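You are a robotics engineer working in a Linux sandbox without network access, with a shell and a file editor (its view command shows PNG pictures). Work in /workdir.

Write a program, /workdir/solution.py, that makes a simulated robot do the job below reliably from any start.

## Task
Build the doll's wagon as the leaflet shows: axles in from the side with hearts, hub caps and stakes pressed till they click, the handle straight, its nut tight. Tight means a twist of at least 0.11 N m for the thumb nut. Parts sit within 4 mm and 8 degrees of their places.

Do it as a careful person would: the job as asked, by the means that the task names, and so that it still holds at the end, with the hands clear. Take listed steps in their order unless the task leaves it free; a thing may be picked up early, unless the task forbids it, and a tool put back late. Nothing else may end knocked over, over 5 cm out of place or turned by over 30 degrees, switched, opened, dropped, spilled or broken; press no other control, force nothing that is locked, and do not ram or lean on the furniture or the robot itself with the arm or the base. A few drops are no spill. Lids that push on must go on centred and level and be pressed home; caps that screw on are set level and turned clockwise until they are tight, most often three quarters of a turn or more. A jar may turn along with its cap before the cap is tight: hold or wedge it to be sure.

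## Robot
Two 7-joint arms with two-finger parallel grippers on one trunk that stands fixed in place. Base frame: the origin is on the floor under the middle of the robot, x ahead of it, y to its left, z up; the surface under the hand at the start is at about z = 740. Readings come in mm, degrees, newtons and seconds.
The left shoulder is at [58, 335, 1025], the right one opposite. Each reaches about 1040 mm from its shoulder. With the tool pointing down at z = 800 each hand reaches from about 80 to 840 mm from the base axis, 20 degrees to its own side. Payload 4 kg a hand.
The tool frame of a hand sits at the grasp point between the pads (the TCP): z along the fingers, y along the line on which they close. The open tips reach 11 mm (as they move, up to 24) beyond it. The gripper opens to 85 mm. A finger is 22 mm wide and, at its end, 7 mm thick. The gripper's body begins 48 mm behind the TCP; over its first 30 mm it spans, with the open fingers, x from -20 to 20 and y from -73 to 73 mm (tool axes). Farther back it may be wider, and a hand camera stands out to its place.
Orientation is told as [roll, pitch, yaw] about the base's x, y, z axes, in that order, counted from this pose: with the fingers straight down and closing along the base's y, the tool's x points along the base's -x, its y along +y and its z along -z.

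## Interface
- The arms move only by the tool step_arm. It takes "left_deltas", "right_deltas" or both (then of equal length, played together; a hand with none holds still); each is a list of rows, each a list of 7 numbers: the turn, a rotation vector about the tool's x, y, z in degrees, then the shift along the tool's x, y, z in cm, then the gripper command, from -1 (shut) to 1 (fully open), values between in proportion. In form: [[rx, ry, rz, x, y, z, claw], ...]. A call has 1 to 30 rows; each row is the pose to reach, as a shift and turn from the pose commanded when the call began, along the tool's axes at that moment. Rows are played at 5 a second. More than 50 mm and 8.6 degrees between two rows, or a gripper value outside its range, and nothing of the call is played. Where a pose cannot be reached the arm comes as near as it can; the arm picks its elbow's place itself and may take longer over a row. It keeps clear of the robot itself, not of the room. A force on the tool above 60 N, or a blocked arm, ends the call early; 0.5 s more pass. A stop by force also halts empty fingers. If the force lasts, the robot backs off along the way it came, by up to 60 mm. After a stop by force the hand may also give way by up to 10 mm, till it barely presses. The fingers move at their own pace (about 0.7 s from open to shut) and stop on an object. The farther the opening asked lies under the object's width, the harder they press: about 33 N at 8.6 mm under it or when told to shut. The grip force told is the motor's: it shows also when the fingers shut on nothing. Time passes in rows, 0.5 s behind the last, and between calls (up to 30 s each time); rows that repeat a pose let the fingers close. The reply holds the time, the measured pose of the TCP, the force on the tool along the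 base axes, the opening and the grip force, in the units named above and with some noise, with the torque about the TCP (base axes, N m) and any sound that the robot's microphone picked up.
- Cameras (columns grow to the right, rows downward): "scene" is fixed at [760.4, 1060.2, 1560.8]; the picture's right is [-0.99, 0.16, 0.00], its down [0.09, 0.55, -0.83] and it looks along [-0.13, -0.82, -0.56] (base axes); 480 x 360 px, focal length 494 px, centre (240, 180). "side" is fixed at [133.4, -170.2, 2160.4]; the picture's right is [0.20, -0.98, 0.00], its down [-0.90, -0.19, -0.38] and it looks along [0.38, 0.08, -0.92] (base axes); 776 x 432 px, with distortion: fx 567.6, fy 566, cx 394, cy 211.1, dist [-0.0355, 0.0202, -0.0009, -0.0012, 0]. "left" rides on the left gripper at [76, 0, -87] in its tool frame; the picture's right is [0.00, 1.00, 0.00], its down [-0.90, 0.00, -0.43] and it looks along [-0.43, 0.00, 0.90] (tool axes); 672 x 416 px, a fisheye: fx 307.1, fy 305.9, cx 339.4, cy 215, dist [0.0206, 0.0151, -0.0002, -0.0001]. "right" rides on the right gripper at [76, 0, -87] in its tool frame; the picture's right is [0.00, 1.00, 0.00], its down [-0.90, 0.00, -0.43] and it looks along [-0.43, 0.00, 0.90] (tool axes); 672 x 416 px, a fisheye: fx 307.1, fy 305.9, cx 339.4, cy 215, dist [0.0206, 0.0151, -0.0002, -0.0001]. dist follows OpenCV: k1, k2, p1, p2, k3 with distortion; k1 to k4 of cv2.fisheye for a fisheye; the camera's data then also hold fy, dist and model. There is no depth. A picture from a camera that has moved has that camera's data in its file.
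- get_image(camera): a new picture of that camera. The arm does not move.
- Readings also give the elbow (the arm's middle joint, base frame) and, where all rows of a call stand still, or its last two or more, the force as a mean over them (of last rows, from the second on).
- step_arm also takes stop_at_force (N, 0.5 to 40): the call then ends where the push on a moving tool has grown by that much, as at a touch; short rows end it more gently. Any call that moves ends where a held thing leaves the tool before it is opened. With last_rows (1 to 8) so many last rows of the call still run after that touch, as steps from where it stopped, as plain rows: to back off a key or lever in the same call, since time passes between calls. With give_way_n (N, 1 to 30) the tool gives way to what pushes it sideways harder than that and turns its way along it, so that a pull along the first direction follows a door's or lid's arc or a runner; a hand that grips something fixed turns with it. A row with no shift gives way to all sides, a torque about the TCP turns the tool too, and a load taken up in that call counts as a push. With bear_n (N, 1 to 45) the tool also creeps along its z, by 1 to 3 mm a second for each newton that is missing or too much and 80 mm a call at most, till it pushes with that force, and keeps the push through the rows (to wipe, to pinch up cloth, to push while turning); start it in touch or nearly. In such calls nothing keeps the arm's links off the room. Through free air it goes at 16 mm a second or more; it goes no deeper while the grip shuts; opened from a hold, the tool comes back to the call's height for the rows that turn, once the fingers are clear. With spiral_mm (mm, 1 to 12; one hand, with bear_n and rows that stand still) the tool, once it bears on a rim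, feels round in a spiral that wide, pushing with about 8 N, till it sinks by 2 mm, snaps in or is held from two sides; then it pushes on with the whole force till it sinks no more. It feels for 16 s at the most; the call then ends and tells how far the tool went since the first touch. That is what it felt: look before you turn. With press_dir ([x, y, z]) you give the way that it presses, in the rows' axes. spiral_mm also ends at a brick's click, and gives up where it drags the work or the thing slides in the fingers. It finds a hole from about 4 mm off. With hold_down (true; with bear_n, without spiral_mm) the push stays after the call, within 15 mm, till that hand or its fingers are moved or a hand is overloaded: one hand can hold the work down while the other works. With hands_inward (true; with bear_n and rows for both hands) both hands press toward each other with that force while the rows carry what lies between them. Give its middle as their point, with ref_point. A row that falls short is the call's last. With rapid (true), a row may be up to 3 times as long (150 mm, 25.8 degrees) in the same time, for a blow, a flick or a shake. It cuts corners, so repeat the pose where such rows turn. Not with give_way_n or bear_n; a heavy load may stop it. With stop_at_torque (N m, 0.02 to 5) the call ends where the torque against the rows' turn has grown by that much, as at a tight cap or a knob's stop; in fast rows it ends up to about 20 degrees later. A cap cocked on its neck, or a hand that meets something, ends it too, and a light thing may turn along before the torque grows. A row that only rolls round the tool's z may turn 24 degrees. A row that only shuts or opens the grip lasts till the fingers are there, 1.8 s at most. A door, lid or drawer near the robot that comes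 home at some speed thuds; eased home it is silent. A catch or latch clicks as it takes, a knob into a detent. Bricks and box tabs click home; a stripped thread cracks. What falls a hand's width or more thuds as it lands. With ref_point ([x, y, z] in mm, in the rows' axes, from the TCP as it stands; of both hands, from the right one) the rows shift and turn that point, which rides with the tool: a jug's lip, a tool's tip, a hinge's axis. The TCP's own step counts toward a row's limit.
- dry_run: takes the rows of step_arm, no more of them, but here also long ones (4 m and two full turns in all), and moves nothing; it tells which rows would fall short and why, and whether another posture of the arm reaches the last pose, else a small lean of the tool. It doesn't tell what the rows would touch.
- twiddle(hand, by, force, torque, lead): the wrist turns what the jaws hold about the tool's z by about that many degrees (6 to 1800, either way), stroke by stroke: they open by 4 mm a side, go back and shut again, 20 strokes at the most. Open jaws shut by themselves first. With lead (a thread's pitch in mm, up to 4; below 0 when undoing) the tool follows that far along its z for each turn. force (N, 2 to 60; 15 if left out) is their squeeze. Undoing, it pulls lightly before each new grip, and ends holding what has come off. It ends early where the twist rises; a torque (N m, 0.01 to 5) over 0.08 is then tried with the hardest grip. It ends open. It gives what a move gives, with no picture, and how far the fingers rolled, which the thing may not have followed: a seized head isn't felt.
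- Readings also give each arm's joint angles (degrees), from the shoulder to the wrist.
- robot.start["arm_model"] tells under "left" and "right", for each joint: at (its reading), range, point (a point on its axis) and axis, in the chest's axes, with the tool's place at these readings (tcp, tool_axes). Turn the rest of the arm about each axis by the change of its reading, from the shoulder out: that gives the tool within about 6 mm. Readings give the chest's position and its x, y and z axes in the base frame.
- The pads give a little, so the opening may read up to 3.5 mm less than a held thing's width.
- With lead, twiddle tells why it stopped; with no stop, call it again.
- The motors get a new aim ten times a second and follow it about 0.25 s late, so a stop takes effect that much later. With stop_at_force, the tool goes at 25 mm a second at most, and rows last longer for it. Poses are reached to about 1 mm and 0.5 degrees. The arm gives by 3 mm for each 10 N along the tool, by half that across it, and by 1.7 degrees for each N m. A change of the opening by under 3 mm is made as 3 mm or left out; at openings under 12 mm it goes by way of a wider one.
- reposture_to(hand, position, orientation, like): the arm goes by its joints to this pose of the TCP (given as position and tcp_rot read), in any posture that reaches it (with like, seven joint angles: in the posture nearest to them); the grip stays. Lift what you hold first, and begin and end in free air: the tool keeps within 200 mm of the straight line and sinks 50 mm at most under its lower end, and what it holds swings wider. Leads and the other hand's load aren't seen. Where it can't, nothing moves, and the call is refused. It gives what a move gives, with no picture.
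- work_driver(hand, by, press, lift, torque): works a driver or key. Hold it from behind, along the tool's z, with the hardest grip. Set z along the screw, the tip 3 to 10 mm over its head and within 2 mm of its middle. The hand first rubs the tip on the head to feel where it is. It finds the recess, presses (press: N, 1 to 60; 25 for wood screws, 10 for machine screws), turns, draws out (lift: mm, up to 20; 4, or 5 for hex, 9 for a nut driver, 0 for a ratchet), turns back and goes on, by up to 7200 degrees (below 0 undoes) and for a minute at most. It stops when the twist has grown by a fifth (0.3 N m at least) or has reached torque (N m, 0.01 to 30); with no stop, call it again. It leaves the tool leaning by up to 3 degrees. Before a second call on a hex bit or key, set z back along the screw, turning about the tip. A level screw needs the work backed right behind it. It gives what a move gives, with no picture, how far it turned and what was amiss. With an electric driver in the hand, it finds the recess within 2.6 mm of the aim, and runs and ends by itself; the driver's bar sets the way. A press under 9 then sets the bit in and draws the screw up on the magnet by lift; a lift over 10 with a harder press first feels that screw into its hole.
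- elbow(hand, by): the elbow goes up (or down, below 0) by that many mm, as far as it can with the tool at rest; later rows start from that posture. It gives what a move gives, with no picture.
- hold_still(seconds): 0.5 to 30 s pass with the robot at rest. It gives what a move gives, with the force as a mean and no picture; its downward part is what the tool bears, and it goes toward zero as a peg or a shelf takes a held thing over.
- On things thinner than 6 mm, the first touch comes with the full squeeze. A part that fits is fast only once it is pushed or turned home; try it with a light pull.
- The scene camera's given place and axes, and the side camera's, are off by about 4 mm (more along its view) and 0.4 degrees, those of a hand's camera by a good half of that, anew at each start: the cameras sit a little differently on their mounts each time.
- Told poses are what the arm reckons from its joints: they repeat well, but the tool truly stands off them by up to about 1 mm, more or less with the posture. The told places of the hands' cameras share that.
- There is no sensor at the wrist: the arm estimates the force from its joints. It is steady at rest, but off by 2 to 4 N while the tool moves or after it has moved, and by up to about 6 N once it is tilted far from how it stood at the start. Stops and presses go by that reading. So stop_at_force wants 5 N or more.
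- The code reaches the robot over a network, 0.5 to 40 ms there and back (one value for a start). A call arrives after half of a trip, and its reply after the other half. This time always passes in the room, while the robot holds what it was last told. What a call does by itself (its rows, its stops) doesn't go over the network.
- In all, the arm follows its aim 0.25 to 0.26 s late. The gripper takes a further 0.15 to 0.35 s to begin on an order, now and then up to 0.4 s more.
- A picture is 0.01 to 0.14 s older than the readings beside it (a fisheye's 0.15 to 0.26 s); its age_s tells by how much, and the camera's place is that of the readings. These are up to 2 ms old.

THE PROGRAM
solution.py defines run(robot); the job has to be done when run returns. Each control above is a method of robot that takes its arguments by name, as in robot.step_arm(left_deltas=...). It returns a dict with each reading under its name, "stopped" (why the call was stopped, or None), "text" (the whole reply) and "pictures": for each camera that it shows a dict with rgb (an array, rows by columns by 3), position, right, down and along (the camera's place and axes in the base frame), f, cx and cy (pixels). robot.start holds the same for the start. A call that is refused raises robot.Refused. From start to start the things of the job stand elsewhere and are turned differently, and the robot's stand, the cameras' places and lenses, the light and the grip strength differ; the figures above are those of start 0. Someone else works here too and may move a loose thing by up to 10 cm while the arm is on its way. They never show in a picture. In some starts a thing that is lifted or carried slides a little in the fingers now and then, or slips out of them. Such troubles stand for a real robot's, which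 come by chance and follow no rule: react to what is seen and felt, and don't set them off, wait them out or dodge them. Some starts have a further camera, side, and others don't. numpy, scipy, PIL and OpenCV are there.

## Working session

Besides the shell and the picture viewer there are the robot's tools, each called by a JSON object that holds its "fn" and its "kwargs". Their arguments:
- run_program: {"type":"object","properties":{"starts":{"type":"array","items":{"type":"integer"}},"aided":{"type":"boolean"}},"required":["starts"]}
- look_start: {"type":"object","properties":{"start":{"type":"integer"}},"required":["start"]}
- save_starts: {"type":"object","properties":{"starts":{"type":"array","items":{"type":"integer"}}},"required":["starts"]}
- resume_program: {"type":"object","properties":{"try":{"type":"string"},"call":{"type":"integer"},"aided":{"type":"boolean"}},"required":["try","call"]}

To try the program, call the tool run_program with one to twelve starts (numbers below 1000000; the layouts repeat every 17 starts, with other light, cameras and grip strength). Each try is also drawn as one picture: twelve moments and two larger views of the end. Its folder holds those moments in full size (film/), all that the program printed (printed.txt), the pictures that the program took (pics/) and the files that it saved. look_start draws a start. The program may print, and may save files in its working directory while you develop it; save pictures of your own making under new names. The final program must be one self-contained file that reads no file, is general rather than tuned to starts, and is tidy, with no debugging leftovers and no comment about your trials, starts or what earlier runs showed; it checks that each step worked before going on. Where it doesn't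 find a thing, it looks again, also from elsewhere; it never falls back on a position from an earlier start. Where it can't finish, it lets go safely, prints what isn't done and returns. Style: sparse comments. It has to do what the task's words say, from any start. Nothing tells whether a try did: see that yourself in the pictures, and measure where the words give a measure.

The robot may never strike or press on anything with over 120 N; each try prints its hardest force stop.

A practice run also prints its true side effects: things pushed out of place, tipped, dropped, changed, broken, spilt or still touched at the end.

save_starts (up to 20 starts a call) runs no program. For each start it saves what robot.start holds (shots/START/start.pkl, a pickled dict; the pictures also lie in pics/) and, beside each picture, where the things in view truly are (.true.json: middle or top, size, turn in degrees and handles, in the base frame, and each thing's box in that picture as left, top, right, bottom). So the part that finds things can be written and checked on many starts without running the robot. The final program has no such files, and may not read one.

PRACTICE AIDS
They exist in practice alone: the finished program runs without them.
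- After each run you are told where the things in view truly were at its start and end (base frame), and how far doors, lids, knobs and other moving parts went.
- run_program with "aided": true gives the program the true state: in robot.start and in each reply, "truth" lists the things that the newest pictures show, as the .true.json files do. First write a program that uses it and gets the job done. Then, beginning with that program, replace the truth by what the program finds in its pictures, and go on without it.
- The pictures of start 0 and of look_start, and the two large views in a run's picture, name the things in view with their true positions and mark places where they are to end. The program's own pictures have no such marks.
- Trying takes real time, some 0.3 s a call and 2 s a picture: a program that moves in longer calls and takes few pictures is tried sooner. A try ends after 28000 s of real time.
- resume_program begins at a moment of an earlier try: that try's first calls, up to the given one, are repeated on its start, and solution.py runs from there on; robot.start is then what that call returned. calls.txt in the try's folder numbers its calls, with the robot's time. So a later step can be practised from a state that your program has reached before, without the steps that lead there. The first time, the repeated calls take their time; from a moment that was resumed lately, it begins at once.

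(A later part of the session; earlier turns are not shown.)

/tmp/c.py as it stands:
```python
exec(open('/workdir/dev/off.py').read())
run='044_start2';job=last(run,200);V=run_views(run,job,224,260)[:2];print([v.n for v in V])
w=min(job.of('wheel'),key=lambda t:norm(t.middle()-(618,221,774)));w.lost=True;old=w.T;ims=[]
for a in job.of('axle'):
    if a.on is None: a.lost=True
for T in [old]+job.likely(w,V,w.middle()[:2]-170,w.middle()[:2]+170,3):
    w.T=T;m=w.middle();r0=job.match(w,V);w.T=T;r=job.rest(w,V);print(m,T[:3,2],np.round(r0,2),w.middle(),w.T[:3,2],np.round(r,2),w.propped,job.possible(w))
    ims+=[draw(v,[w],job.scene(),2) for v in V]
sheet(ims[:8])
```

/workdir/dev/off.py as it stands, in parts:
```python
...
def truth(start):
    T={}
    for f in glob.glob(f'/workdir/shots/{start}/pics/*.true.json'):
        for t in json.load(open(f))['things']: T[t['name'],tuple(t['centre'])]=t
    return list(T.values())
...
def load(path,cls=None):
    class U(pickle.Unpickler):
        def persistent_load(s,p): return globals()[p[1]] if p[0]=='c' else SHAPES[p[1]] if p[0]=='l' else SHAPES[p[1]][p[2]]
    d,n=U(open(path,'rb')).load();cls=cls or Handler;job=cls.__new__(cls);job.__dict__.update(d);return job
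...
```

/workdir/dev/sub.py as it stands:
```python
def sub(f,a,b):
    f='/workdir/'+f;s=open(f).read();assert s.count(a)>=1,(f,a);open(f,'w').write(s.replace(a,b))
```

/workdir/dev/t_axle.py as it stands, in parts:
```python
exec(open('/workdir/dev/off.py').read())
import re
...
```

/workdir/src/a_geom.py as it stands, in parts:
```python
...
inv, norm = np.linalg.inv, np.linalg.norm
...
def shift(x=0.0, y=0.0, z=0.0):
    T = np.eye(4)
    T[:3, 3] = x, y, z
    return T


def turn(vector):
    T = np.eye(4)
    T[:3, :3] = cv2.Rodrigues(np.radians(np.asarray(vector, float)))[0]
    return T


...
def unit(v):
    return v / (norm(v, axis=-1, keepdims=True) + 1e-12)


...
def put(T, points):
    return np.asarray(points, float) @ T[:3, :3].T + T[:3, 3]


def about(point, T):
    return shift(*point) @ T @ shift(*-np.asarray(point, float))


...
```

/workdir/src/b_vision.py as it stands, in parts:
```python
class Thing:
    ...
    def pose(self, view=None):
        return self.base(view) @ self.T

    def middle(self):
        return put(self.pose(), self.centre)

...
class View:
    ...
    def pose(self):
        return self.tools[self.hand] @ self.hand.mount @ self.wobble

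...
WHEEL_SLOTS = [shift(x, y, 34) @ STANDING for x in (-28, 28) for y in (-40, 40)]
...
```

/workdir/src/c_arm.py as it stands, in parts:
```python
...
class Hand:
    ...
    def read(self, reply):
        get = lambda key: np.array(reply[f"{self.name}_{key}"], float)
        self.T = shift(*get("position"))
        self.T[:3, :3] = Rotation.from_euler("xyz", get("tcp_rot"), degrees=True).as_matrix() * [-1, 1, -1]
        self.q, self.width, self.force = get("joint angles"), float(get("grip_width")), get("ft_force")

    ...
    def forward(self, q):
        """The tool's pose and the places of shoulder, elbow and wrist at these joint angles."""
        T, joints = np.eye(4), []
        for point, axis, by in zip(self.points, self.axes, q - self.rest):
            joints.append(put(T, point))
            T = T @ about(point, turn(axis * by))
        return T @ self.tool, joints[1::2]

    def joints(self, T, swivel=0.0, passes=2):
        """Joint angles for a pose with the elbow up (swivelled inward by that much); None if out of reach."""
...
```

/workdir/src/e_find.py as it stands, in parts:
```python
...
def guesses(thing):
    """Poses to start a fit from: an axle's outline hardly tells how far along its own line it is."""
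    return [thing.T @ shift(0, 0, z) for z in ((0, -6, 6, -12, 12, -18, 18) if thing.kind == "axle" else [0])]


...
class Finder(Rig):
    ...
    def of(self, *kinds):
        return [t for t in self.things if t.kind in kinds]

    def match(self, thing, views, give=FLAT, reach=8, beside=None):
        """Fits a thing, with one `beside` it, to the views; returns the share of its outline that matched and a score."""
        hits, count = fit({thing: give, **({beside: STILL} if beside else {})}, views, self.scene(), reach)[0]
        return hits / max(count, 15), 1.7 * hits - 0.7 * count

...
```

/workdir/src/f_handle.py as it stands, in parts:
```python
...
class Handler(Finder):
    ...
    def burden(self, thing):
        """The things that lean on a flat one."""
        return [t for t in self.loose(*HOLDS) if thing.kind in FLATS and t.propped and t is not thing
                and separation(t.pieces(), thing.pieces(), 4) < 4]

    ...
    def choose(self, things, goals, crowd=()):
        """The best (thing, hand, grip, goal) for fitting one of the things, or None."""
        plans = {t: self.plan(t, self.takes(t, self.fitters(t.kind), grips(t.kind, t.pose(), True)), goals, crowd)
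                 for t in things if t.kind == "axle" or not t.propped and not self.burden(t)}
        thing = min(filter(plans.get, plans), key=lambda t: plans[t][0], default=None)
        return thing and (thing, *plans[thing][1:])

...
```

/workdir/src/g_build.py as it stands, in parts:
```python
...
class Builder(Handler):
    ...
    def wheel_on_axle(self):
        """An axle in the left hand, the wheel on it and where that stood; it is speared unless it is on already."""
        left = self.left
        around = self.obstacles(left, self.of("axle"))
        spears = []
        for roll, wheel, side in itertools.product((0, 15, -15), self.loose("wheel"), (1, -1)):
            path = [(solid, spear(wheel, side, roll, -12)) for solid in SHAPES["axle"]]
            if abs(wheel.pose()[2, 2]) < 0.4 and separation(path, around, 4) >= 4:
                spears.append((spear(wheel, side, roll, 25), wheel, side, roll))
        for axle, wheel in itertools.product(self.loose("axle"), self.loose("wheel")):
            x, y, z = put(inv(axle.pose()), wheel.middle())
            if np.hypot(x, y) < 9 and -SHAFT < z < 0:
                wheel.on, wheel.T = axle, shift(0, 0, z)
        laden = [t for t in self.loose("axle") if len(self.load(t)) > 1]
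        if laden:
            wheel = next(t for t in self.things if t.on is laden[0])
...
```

View /workdir/v/a.png

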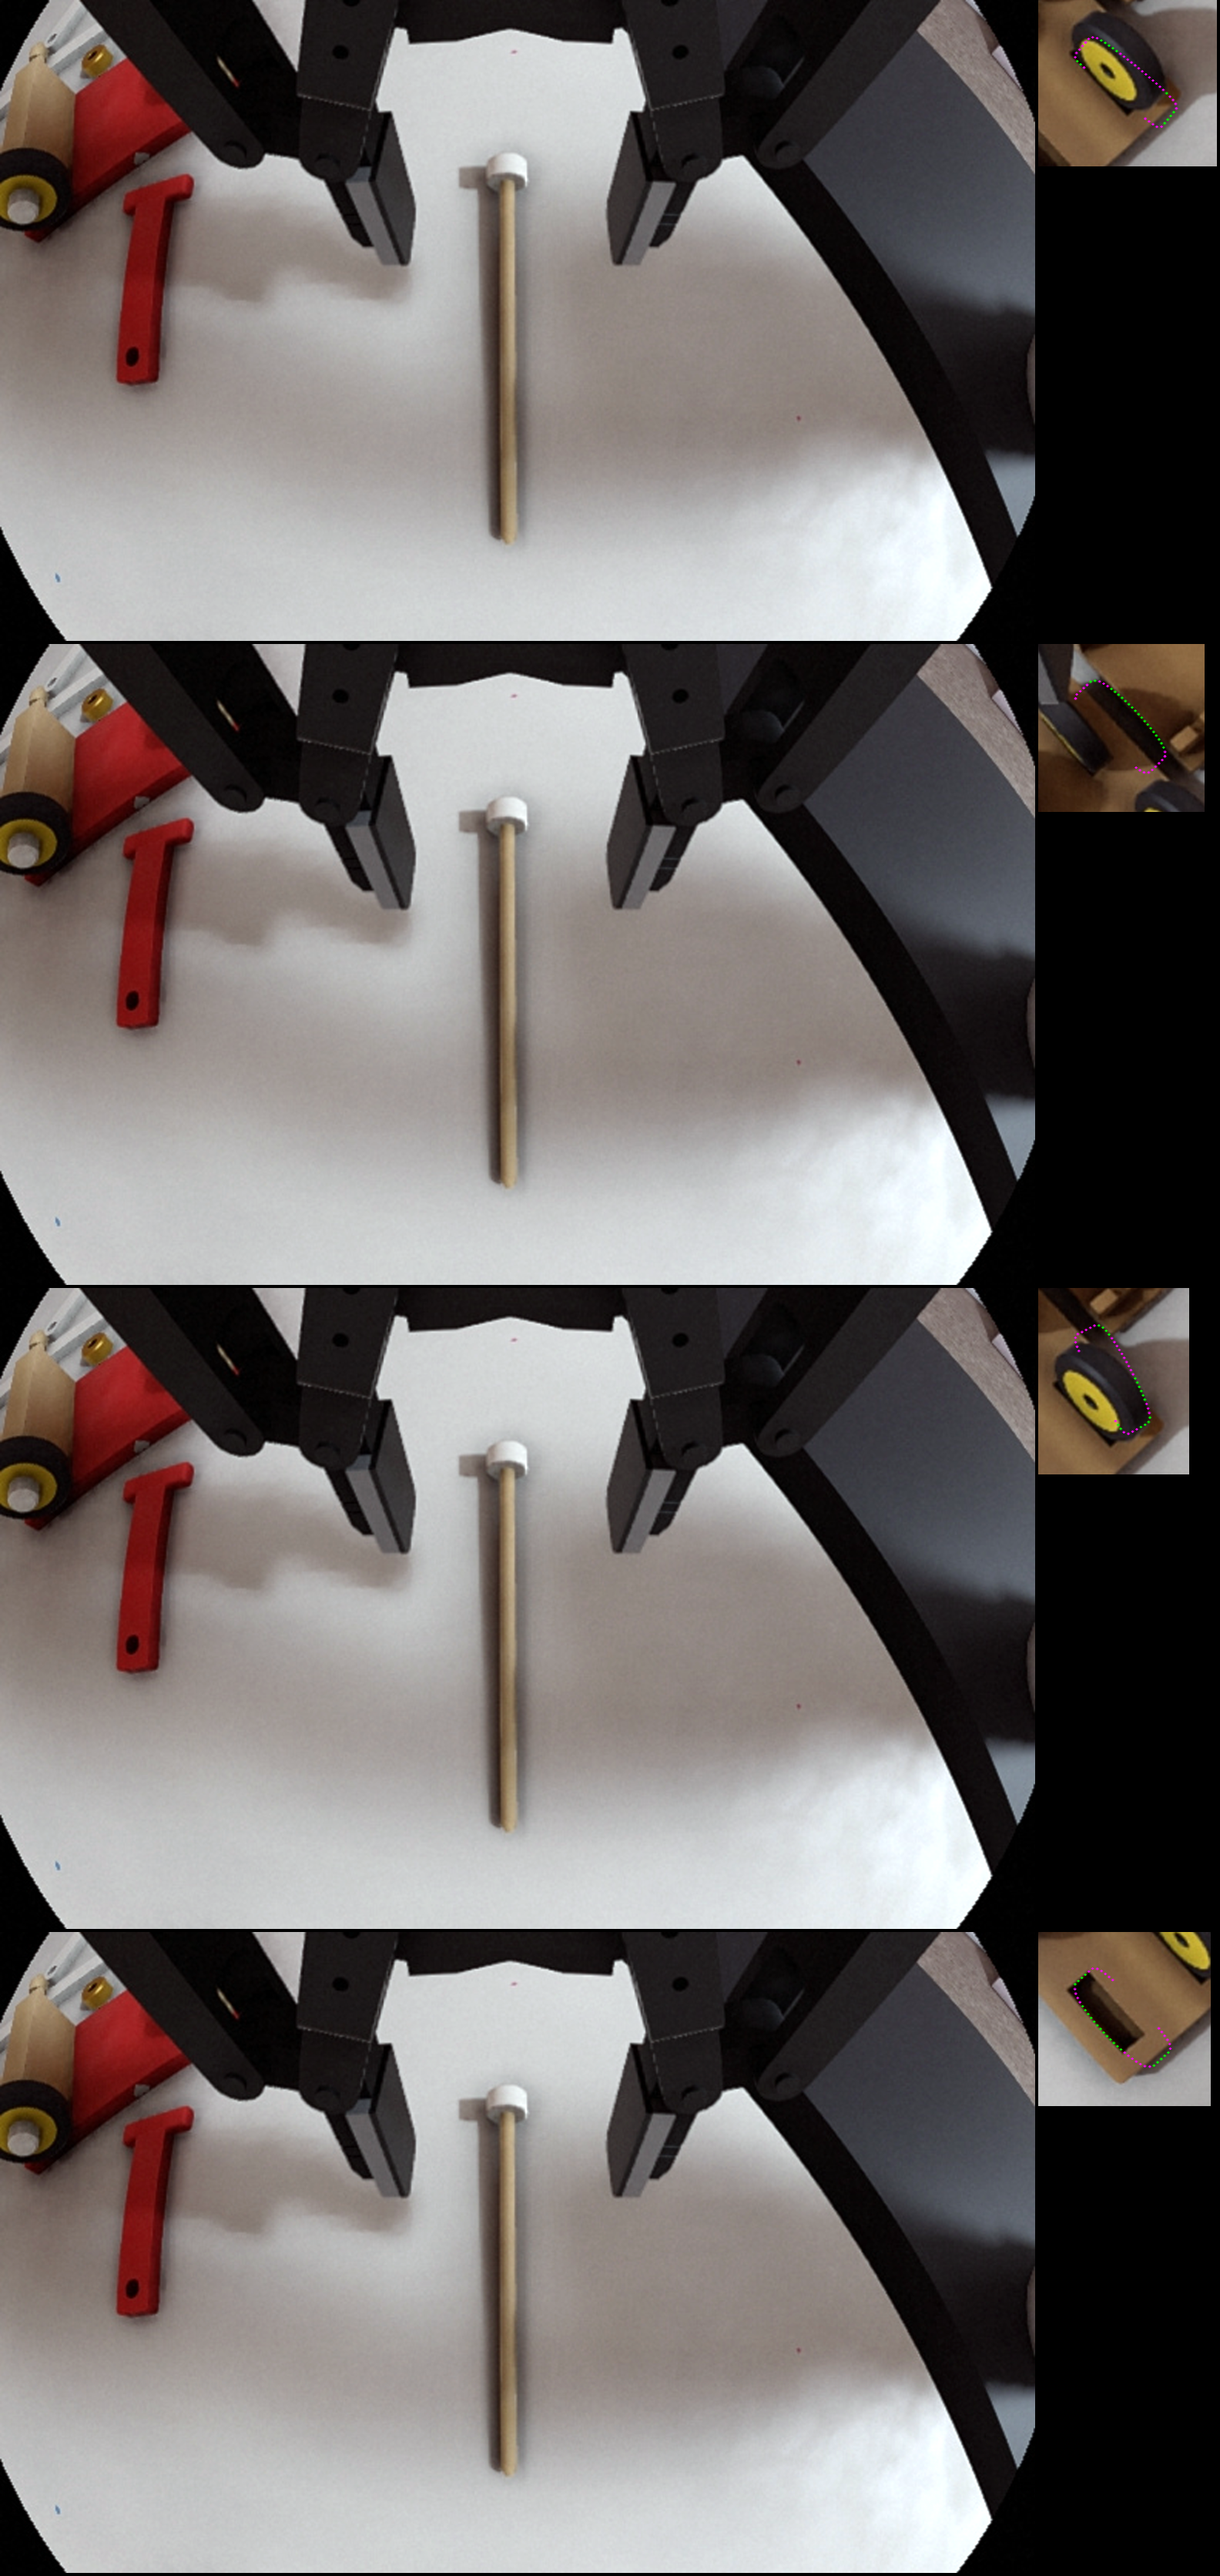

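```bash
cd /workdir && cat > /tmp/e.py <<'EOF'
exec(open('dev/sub.py').read())
sub('src/e_find.py','''    """Poses to start a fit from: an axle's outline hardly tells how far along its own line it is."""
    return [thing.T @ shift(0, 0, z) for z in ((0, -6, 6, -12, 12, -18, 18) if thing.kind == "axle" else [0])]
''','''    """Poses to start a fit from: an axle may be farther along its own line, a wheel may lean in its slot."""
    if thing.kind == "wheel" and thing.on is None and abs(thing.T[2, 2]) < 0.1:
        foot, across = thing.middle() - 28 * Z, unit(np.cross(Z, thing.T[:3, 2]))
        return [thing.T] + [about(foot + h * Z, turn(across * a)) @ thing.T for a in (-17, 17) for h in (0, 46)]
    return [thing.T @ shift(0, 0, z) for z in ((0, -6, 6, -12, 12, -18, 18) if thing.kind == "axle" else [0])]
''')
sub('src/f_handle.py','''if t.kind == "axle" or not t.propped and not self.burden(t)}''','''if t.kind in ("axle", "wheel") or not t.propped and not self.burden(t)}''')
sub('src/g_build.py','''            if abs(wheel.pose()[2, 2]) < 0.4 and''','''            if abs(wheel.pose()[2, 2]) < 0.15 and''')
EOF
python3 /tmp/e.py; sed -i 's/V=run_views(run,job,224,260)\[:2\]/V=run_views(run,job,238,245)[:2]/; /^    ims+=/d; /^sheet/d' /tmp/c.py; python3 /tmp/c.py; ./lg 044_start7 'fit#|TROUBLE|> |FORCE|STEP|left the' 175 | sed -n '/^\[1[5-9][0-9] /,$p' | grep -v doubt | sed -e "s/\['<mod.*'\([a-z_]*:[0-9]*\)', '\([a-z_]*:[0-9]*\)'\]/\1 \2/" | head -64
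```

```text
[241, 244]
[618.17 207.68 774.  ] [ 1.    0.08 -0.  ] [  0.31 -15.4 ] [620.84 210.65 774.  ] [ 0.99  0.11 -0.  ] [  0.31 -15.4 ] False True
[642.17 277.68 774.  ] [1. 0. 0.] [0.44 4.1 ] [640.34 282.48 774.  ] [ 1.    0.06 -0.  ] [0.44 4.1 ] False True
[634.17 219.68 774.  ] [-0.94  0.34  0.  ] [ 0.38 -5.1 ] [634.09 219.34 774.  ] [-0.95  0.31  0.  ] [ 0.38 -5.1 ] False True
[570.17 209.68 774.  ] [1. 0. 0.] [ 0.38 -6.2 ] [567.8  210.59 775.45] [ 0.97  0.01 -0.26] [0.43 3.1 ] True True
[150 349s] fit#20 reach axle on - q=0.94 ok moved [ 0.3 -0.4 -0. ] [-0. 0. -0.] true-[1 0 0] tilt90
[164 377s] fit#21 <genexpr> wheel on - q=0.97 ok moved [ 0. 0.9 -0. ] [-0.1 0.1 -0.7] true-[ 0 -1 0] tilt90
[164 377s] fit#22 in_hand axle 2 snug q=0.90/0.91 gain -0 snug [-0.3 0.1 -0.7] slid [-0.4 0.2 -0.6] 0.3 was true-[0 0 0] now true-[0 0 0] tilt98
[178 410s] fit#24 in_hand axle 2 SLID q=0.79/0.86 gain 10 snug [-0.2 0. 0.6] slid [-0. 0.3 2.5] -0.1 was true-[0 0 0] now true-[1 0 2] tilt90
[182 417s] fit#25 reach body on - q=0.77 ok moved [ 0.2 0.1 -0. ] [-0. -0. 0.1] true-[0 0 0] yaw-0.1 tilt180
[187 427s] TROUBLE the fingers missed the body ['run:2089', 'full:2144', 'build:1967', 'fit_axle:1679', 'reach:1254']
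[187 427s] > tidy_up
[189 433s] step_ l 11 [532.8 -55.3 781.2] w 5.7 F [ 0.2 -0.4 0.6] {'stop_at_force': 8}  stopped in row 10 (left hand): FORCE
[191 437s] > locate body [ 506.1 -249.9 767.9]
[202 462s] fit#26 recognise body ok moved [ 69.3 -51. -0. ] at [ 575.4 -300.8 767.9] true-[0 0 0] yaw-0.4 tilt180
[208 474s] fit#27 recognise body ok moved [ 0.1 -0.1 -0. ] at [ 575.5 -301. 767.9] true-[-1 0 0] yaw-0.4 tilt180
[208 474s] > locate wheel [532.5 -72.6 763.1]
[214 487s] fit#29 recognise wheel ok moved [ 2.4 1.3 10.9] at [535. -71.4 774. ] true-[ 0 -2 -6] tilt86
[214 487s] > locate axle [532.6 -63.5 764.9]
[220 499s] fit#33 recognise axle ok propped moved [ 2.6 -8. -0.6] at [535.3 -71.6 764.3] true-[0 9 2] tilt78
[220 499s] STEP front axle
[220 499s] > take right body [ 575.5 -301. 767.9] slant 0 at [-62. 0. -50.2] open 42 pen 0.0
[224 507s] fit#34 reach body on - q=0.87 ok moved [ 0.3 -0.1 0. ] [-0. 0. -0.1] true-[-1 0 0] yaw-0.3 tilt180
[229 517s] > set_down right body [ 575.3 -301.1 827.2]
[237 530s] fit#35 set_down body on - q=0.86 ok moved [0.1 0.3 0. ] [-0. 0. -0.2] true-[0 0 0] yaw0.2 tilt180
[240 534s] fit#36 see_body body on - q=0.92 ok moved [ 0.2 -0.1 0. ] [-0. 0. 0.1] true-[0 0 0] yaw0.0 tilt180
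[240 534s] > take left axle [654.3 159.6 761. ] slant 65 at [ 16.8 -0. -91.6] open 20 pen 0.1
[246 548s] fit#37 reach axle on - q=0.95 ok moved [0.6 0.1 0. ] [-0. 0. -0.3] true-[ 0 -1 0] tilt90
[260 575s] fit#38 <genexpr> wheel on - q=0.93 ok moved [ 1.1 -2.1 -0.1] [-3.7 -0.3 -0.1] true-[-1 0 -6] tilt86
[260 575s] fit#39 in_hand axle 2 SLID q=0.83/0.89 gain 15 snug [ 0.2 0.3 -0.1] slid [-0.1 0.1 0.3] 1.0 was true-[ 0 -1 0] now true-[ 1 -1 1] tilt98
[274 605s] TROUBLE the wheel is not on the axle build:1967 fit_axle:1674
[274 605s] > tidy_up
[275 618s] step_ l 12 [533.5 -53.4 815.1] w 5.7 F [0.5 1.5 1. ] {'stop_at_force': 8}  stopped in row 6 (left hand): FORCE
[277 622s] > locate wheel [536. -73. 773.9]
[286 644s] fit#42 recognise wheel ok propped moved [-2.5 -9.1 -5.1] at [533.5 -82.1 768.9] true-[-1 0 -1] tilt68
[286 644s] > locate axle [533.5 -63.9 796.7]
[292 656s] fit#47 recognise axle ok propped moved [ 0.7 6.2 -12.1] at [534.2 -57.7 784.6] true-[-4 9 0] tilt63
[292 656s] STEP front axle
[295 662s] fit#48 see_body body on - q=0.96 ok moved [0.2 0.4 0. ] [-0. 0. 0.] true-[-1 -1 0] yaw0.0 tilt180
[295 662s] > take left axle [534. -71.5 764.3] slant 105 at [ 21.2 -0. -114.8] open 20 pen 1.9
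[303 711s] fit#49 reach axle on - q=0.63 ok moved [-0.7 -1.2 0. ] [-0. 0. 0.1] true-[ 0 -2 2] tilt77
[308 722s] > set_down left axle [533. -72.7 822.4]
[313 736s] step_ l 7 [375.8 232.3 782.8] w 6.1 F [ 1.4 -1. 0.4] {'stop_at_force': 12}  stopped in row 7 (left hand): FORCE
[314 737s] step_ l 7 [376.9 232.4 782.4] w 6.1 F [ 0.6 -0.9 0.8] {'stop_at_force': 8}  stopped in row 4 (left hand): FORCE
[319 744s] fit#50 set_down axle on - q=0.80 ok moved [-2.2 -0.5 0. ] [-0. 0. 1.6] true-[ 8 0 21] tilt76
[319 744s] TROUBLE the axle cannot be taken ['build:1967', 'fit_axle:1665', 'wheel_on_axle:1640', 'fetch:1380', 'move_aside:1348']
[319 744s] > tidy_up
[319 744s] > locate axle [407.9 232.1 746.2]
[327 762s] fit#51 recognise axle ok moved [ 3.9 1.7 14.8] at [411.8 233.8 761. ] true-[ 4 -2 6] tilt76
[327 762s] STEP front axle
[330 768s] fit#52 see_body body on - q=0.93 ok moved [-0.3 -0.3 0. ] [-0. 0. 0.] true-[0 0 0] yaw-0.0 tilt180
[330 768s] TROUBLE the axle cannot be taken ['build:1967', 'fit_axle:1665', 'wheel_on_axle:1640', 'fetch:1380', 'move_aside:1348']
[330 768s] > tidy_up
[330 768s] > locate axle [411.8 233.8 761. ]
[336 782s] fit#53 recognise axle ok moved [-0.5 0.1 0. ] at [411.3 233.9 761. ] true-[ 5 -2 6] tilt76
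[336 782s] STEP front axle
[339 787s] fit#54 see_body body on - q=0.93 ok moved [0.1 0.3 0. ] [-0. 0. -0.1] true-[ 0 -1 0] yaw0.0 tilt180
[339 787s] TROUBLE the axle cannot be taken ['build:1967', 'fit_axle:1665', 'wheel_on_axle:1640', 'fetch:1380', 'move_aside:1348']
[339 787s] > tidy_up
[339 787s] > locate axle [411.3 233.9 761. ]
[345 801s] fit#55 recognise axle ok moved [ 0.4 -1.1 -0. ] at [411.7 232.8 761. ] true-[ 4 -1 6] tilt76
[345 801s] STEP front axle
[348 806s] fit#56 see_body body on - q=0.92 ok moved [ 0.1 -0.2 0. ] [-0. 0. -0.1] true-[0 0 0] yaw0.1 tilt180
[348 806s] TROUBLE the axle cannot be taken ['build:1967', 'fit_axle:1665', 'wheel_on_axle:1640', 'fetch:1380', 'move_aside:1348']
```

```bash
cd /workdir && cat > /tmp/c.py <<'EOF'
exec(open('/workdir/dev/off.py').read())
for run in sorted(glob.glob('/workdir/runs/04[34]*/mark_survey.pkl')):
    job=load(run,Builder);s=int(run.split('/')[-2].split('start')[1]);T=truth(s);out=[]
    for t in job.of('wheel','axle'):
        c=min((np.array(k['centre']) for k in T if t.kind in k['name']),key=lambda c:norm(c-t.middle()));out.append(round(norm(c-t.middle())))
    r=job.of('rack')[0];W=np.array([k['centre'] for k in T if 'wheel' in k['name']])
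    print(s,out,(r.middle()[:2]-W.mean(0)[:2]).round(1),[round(min(norm(W-put(r.T@P,(0,0,0)),axis=1))) for P in WHEEL_SLOTS])
EOF
python3 /tmp/c.py; ./tb 044_start4 6 | cut -c1-200 | tail -9; grep -B3 -A1 'blocked' runs/044_start4/log.txt | cut -c1-170
```

```text
1 [1, 0, 1, 0, 1, 1] [ 1.1 -1.6] [2, 2, 2, 1]
13 [2, 2, 1, 2, 1, 1] [0.9 0.5] [1, 1, 1, 1]
2 [0, 0, 1, 1, 1, 0] [ 0.8 -1.6] [2, 2, 2, 2]
3 [1, 1, 1, 1, 2, 2] [-1.2 -3.5] [4, 4, 4, 4]
4 [1, 1, 1, 1, 2, 1] [ 0.7 -0.9] [1, 1, 1, 1]
6 [1, 0, 1, 1, 1, 1] [ 1.2 -1.9] [3, 2, 2, 2]
7 [0, 0, 0, 1, 1, 1] [-1.1 -1.2] [2, 2, 2, 1]
8 [2, 2, 1, 2, 2, 2] [ 1.  -2.7] [3, 3, 3, 3]
10 [0, 0, 1, 1, 2, 1] [ 0.5 -1. ] [1, 1, 1, 1]
11 [1, 2, 1, 2, 1, 1] [-0.7 -2.3] [3, 3, 2, 2]
2 [2, 0, 13, 2, 1, 0] [ 0.9 -1.9] [2, 2, 2, 2]
3 [1, 1, 1, 1, 1, 2] [-1.2 -3.2] [4, 4, 3, 3]
4 [1, 1, 1, 1, 1, 1] [ 0.7 -1. ] [1, 1, 1, 1]
7 [0, 1, 0, 0, 1, 1] [-1.2 -0.9] [1, 2, 2, 1]
[558 1241s] TROUBLE the stake is not where it was take:1260 reach:1241
--
[635 1410s] fit#78 sits stake on body q=1.00 ok moved [ 0.1 -0.1 -1. ] [-0.1 -1. -0.1] true-[0 0 1] tilt0
[635 1410s] STEP front left stake
[640 1423s] fit#79 see_body body on - q=0.94 ok moved [-0.1 0.5 -0. ] [ 0. 0. -0.2] true-[ 1 -1 0] yaw-0.0 tilt0
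[640 1423s] > take right stake [ 718.8 -311. 747.5] slant 96 at [-18.3 -7.4 -21.4] open 62 pen 1.4
[646 1436s] fit#80 reach stake on - q=0.98 ok moved [ 0.2 0.6 -0. ] [ 0. -0. 0.2] true-[-212 63 80] tilt0
[651 1446s] > set_down right stake [ 718.7 -310. 807.2]
[654 1456s] TROUBLE stopped on the way: stopped in row 16 (right hand): the arm was blocked (upper arm on something outside); the commanded pose is now the meas
[651 1446s] > set_down right stake  [ 718.7 -310.   807.2]
[652 1450s]     step_ r 16 [ 463.3 -487.2  792. ] w 48.8 F [2.6 0.4 0.2] q [-20  41 -17 107  42  46 -24]   
[653 1452s]     repos r 0 [ 462.5 -486.9  791.5] w 48.8 F [0.2 1.2 0. ] q [ -6  40   4 107  25  39  -9]   
[654 1456s]     step_ r 16 [ 625.8 -376.9  925.4] w 48.8 F [-1.1  0.5 -4.5] q [-53  40 -49 105  -3  19  50]  {'the right upper arm leant on something, up to 67 N': '', 'h
[654 1456s] TROUBLE stopped on the way: stopped in row 16 (right hand): the arm was blocked (upper arm on something outside); the commanded pose is now the measured one [
[654 1456s] > tidy_up
[655 1457s]     step_ r 23 [ 626.6 -378.1  927. ] w 48.8 F [ 1.8  4.7 -0.1] q [-54  40 -50 105  -3  19  51]  {'the right upper arm leant on something, up to 43 N': '', 'h
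[655 1457s] > set_down right stake  [ 630.9 -374.8  907.8]
```

```bash
cd /workdir && cat > dev/t_elbow.py <<'EOF'
exec(open('/workdir/dev/off.py').read())
import re
for f in sorted(glob.glob(f'/workdir/runs/{sys.argv[1]}*/mark_survey.pkl')):
    job=load(f,Builder);wall=job.middle-535;rows=[];prev={}
    for l in open(f.replace('mark_survey.pkl','log.txt')):
        m=re.match(r'\[(\d+) \S+ +(step_|repos) ([lr]) (\d+) .* q \[(.*?)\]',l)
        if not m: continue
        h=job.left if m[3]=='l' else job.right;q=np.array(m[5].split(),float);T,J=h.forward(q);q0=h.joints(T)
        if q0 is None: continue
        d=(J[1]-h.forward(q0)[1][1]);dy=d[1]*h.side
        if h is job.right: rows.append((round(J[1][1]-wall),round(dy),round(dy-prev.get(h,0)),int(m[4]),int(m[1]),int(q[5])))
        prev[h]=dy
    print(f.split('/')[-2],'wall',round(wall),'closest',sorted(rows)[:3],'drift',[r for r in sorted(rows,key=lambda r:-r[2]) if r[3]][:3])
EOF
python3 dev/t_elbow.py '04[34]' | tr -d ,
```

```text
043_start1 wall -523 closest [(114 45 36 7 24 75) (144 7 0 3 543 55) (144 7 0 6 542 55)] drift [(114 45 36 7 24 75) (227 49 34 14 6 87) (247 29 29 7 80 51)]
043_start13 wall -624 closest [(125 39 33 6 704 71) (143 42 3 4 634 56) (143 125 99 14 574 81)] drift [(226 97 117 21 660 83) (143 125 99 14 574 81) (265 35 76 16 954 40)]
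043_start2 wall -572 closest [(104 46 20 5 601 101) (108 51 19 5 683 58) (120 92 95 22 564 76)] drift [(178 103 114 20 712 82) (120 92 95 22 564 76) (326 0 53 15 101 56)]
043_start3 wall -524 closest [(148 12 9 6 24 76) (150 27 -10 6 215 51) (150 30 0 3 185 50)] drift [(242 19 31 7 175 70) (181 47 26 7 88 75) (240 22 26 7 90 78)]
043_start4 wall -624 closest [(209 77 77 12 1 66) (232 -18 -17 8 24 76) (268 56 69 20 279 55)] drift [(209 77 77 12 1 66) (268 56 69 20 279 55) (330 47 54 15 122 56)]
043_start6 wall -654 closest [(133 78 84 12 698 63) (168 108 72 15 635 55) (174 17 0 3 883 78)] drift [(316 97 97 12 5 93) (133 78 84 12 698 63) (168 108 72 15 635 55)]
043_start7 wall -722 closest [(169 112 52 12 89 67) (280 58 -2 7 87 46) (284 60 0 0 86 51)] drift [(396 83 83 12 5 90) (169 112 52 12 89 67) (433 -4 51 15 131 50)]
043_start8 wall -623 closest [(141 27 11 5 543 54) (148 -5 -9 6 559 64) (154 3 0 3 558 56)] drift [(302 80 80 11 5 90) (302 64 64 15 439 56) (332 60 60 14 441 57)]
044_start10 wall -673 closest [(176 61 67 15 715 106) (210 41 5 8 723 98) (211 32 24 5 720 100)] drift [(211 66 81 15 713 79) (309 72 72 20 857 53) (176 61 67 15 715 106)]
044_start11 wall -724 closest [(286 -22 -22 10 24 82) (316 70 70 12 1 66) (344 -16 6 12 27 77)] drift [(316 70 70 12 1 66) (384 35 39 13 47 57) (466 14 13 13 7 85)]
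044_start2 wall -572 closest [(142 47 35 5 785 78) (152 32 22 7 23 71) (156 53 0 3 75 46)] drift [(179 87 87 22 485 76) (180 83 85 22 678 76) (235 66 66 22 487 74)]
044_start3 wall -524 closest [(153 8 5 6 24 76) (171 7 -1 6 27 77) (182 3 3 12 1 64)] drift [(261 21 18 13 6 86) (302 21 16 6 54 64) (380 4 7 6 53 64)]
044_start4 wall -623 closest [(73 139 2 23 655 19) (76 137 149 16 654 19) (96 120 -19 5 656 27)] drift [(76 137 149 16 654 19) (227 108 117 22 694 96) (308 88 100 20 713 37)]
044_start7 wall -722 closest [(287 23 0 3 70 44) (287 23 1 6 69 44) (288 -25 -24 10 23 82)] drift [(396 83 83 12 5 90) (325 31 68 18 195 62) (396 59 67 18 97 55)]
```

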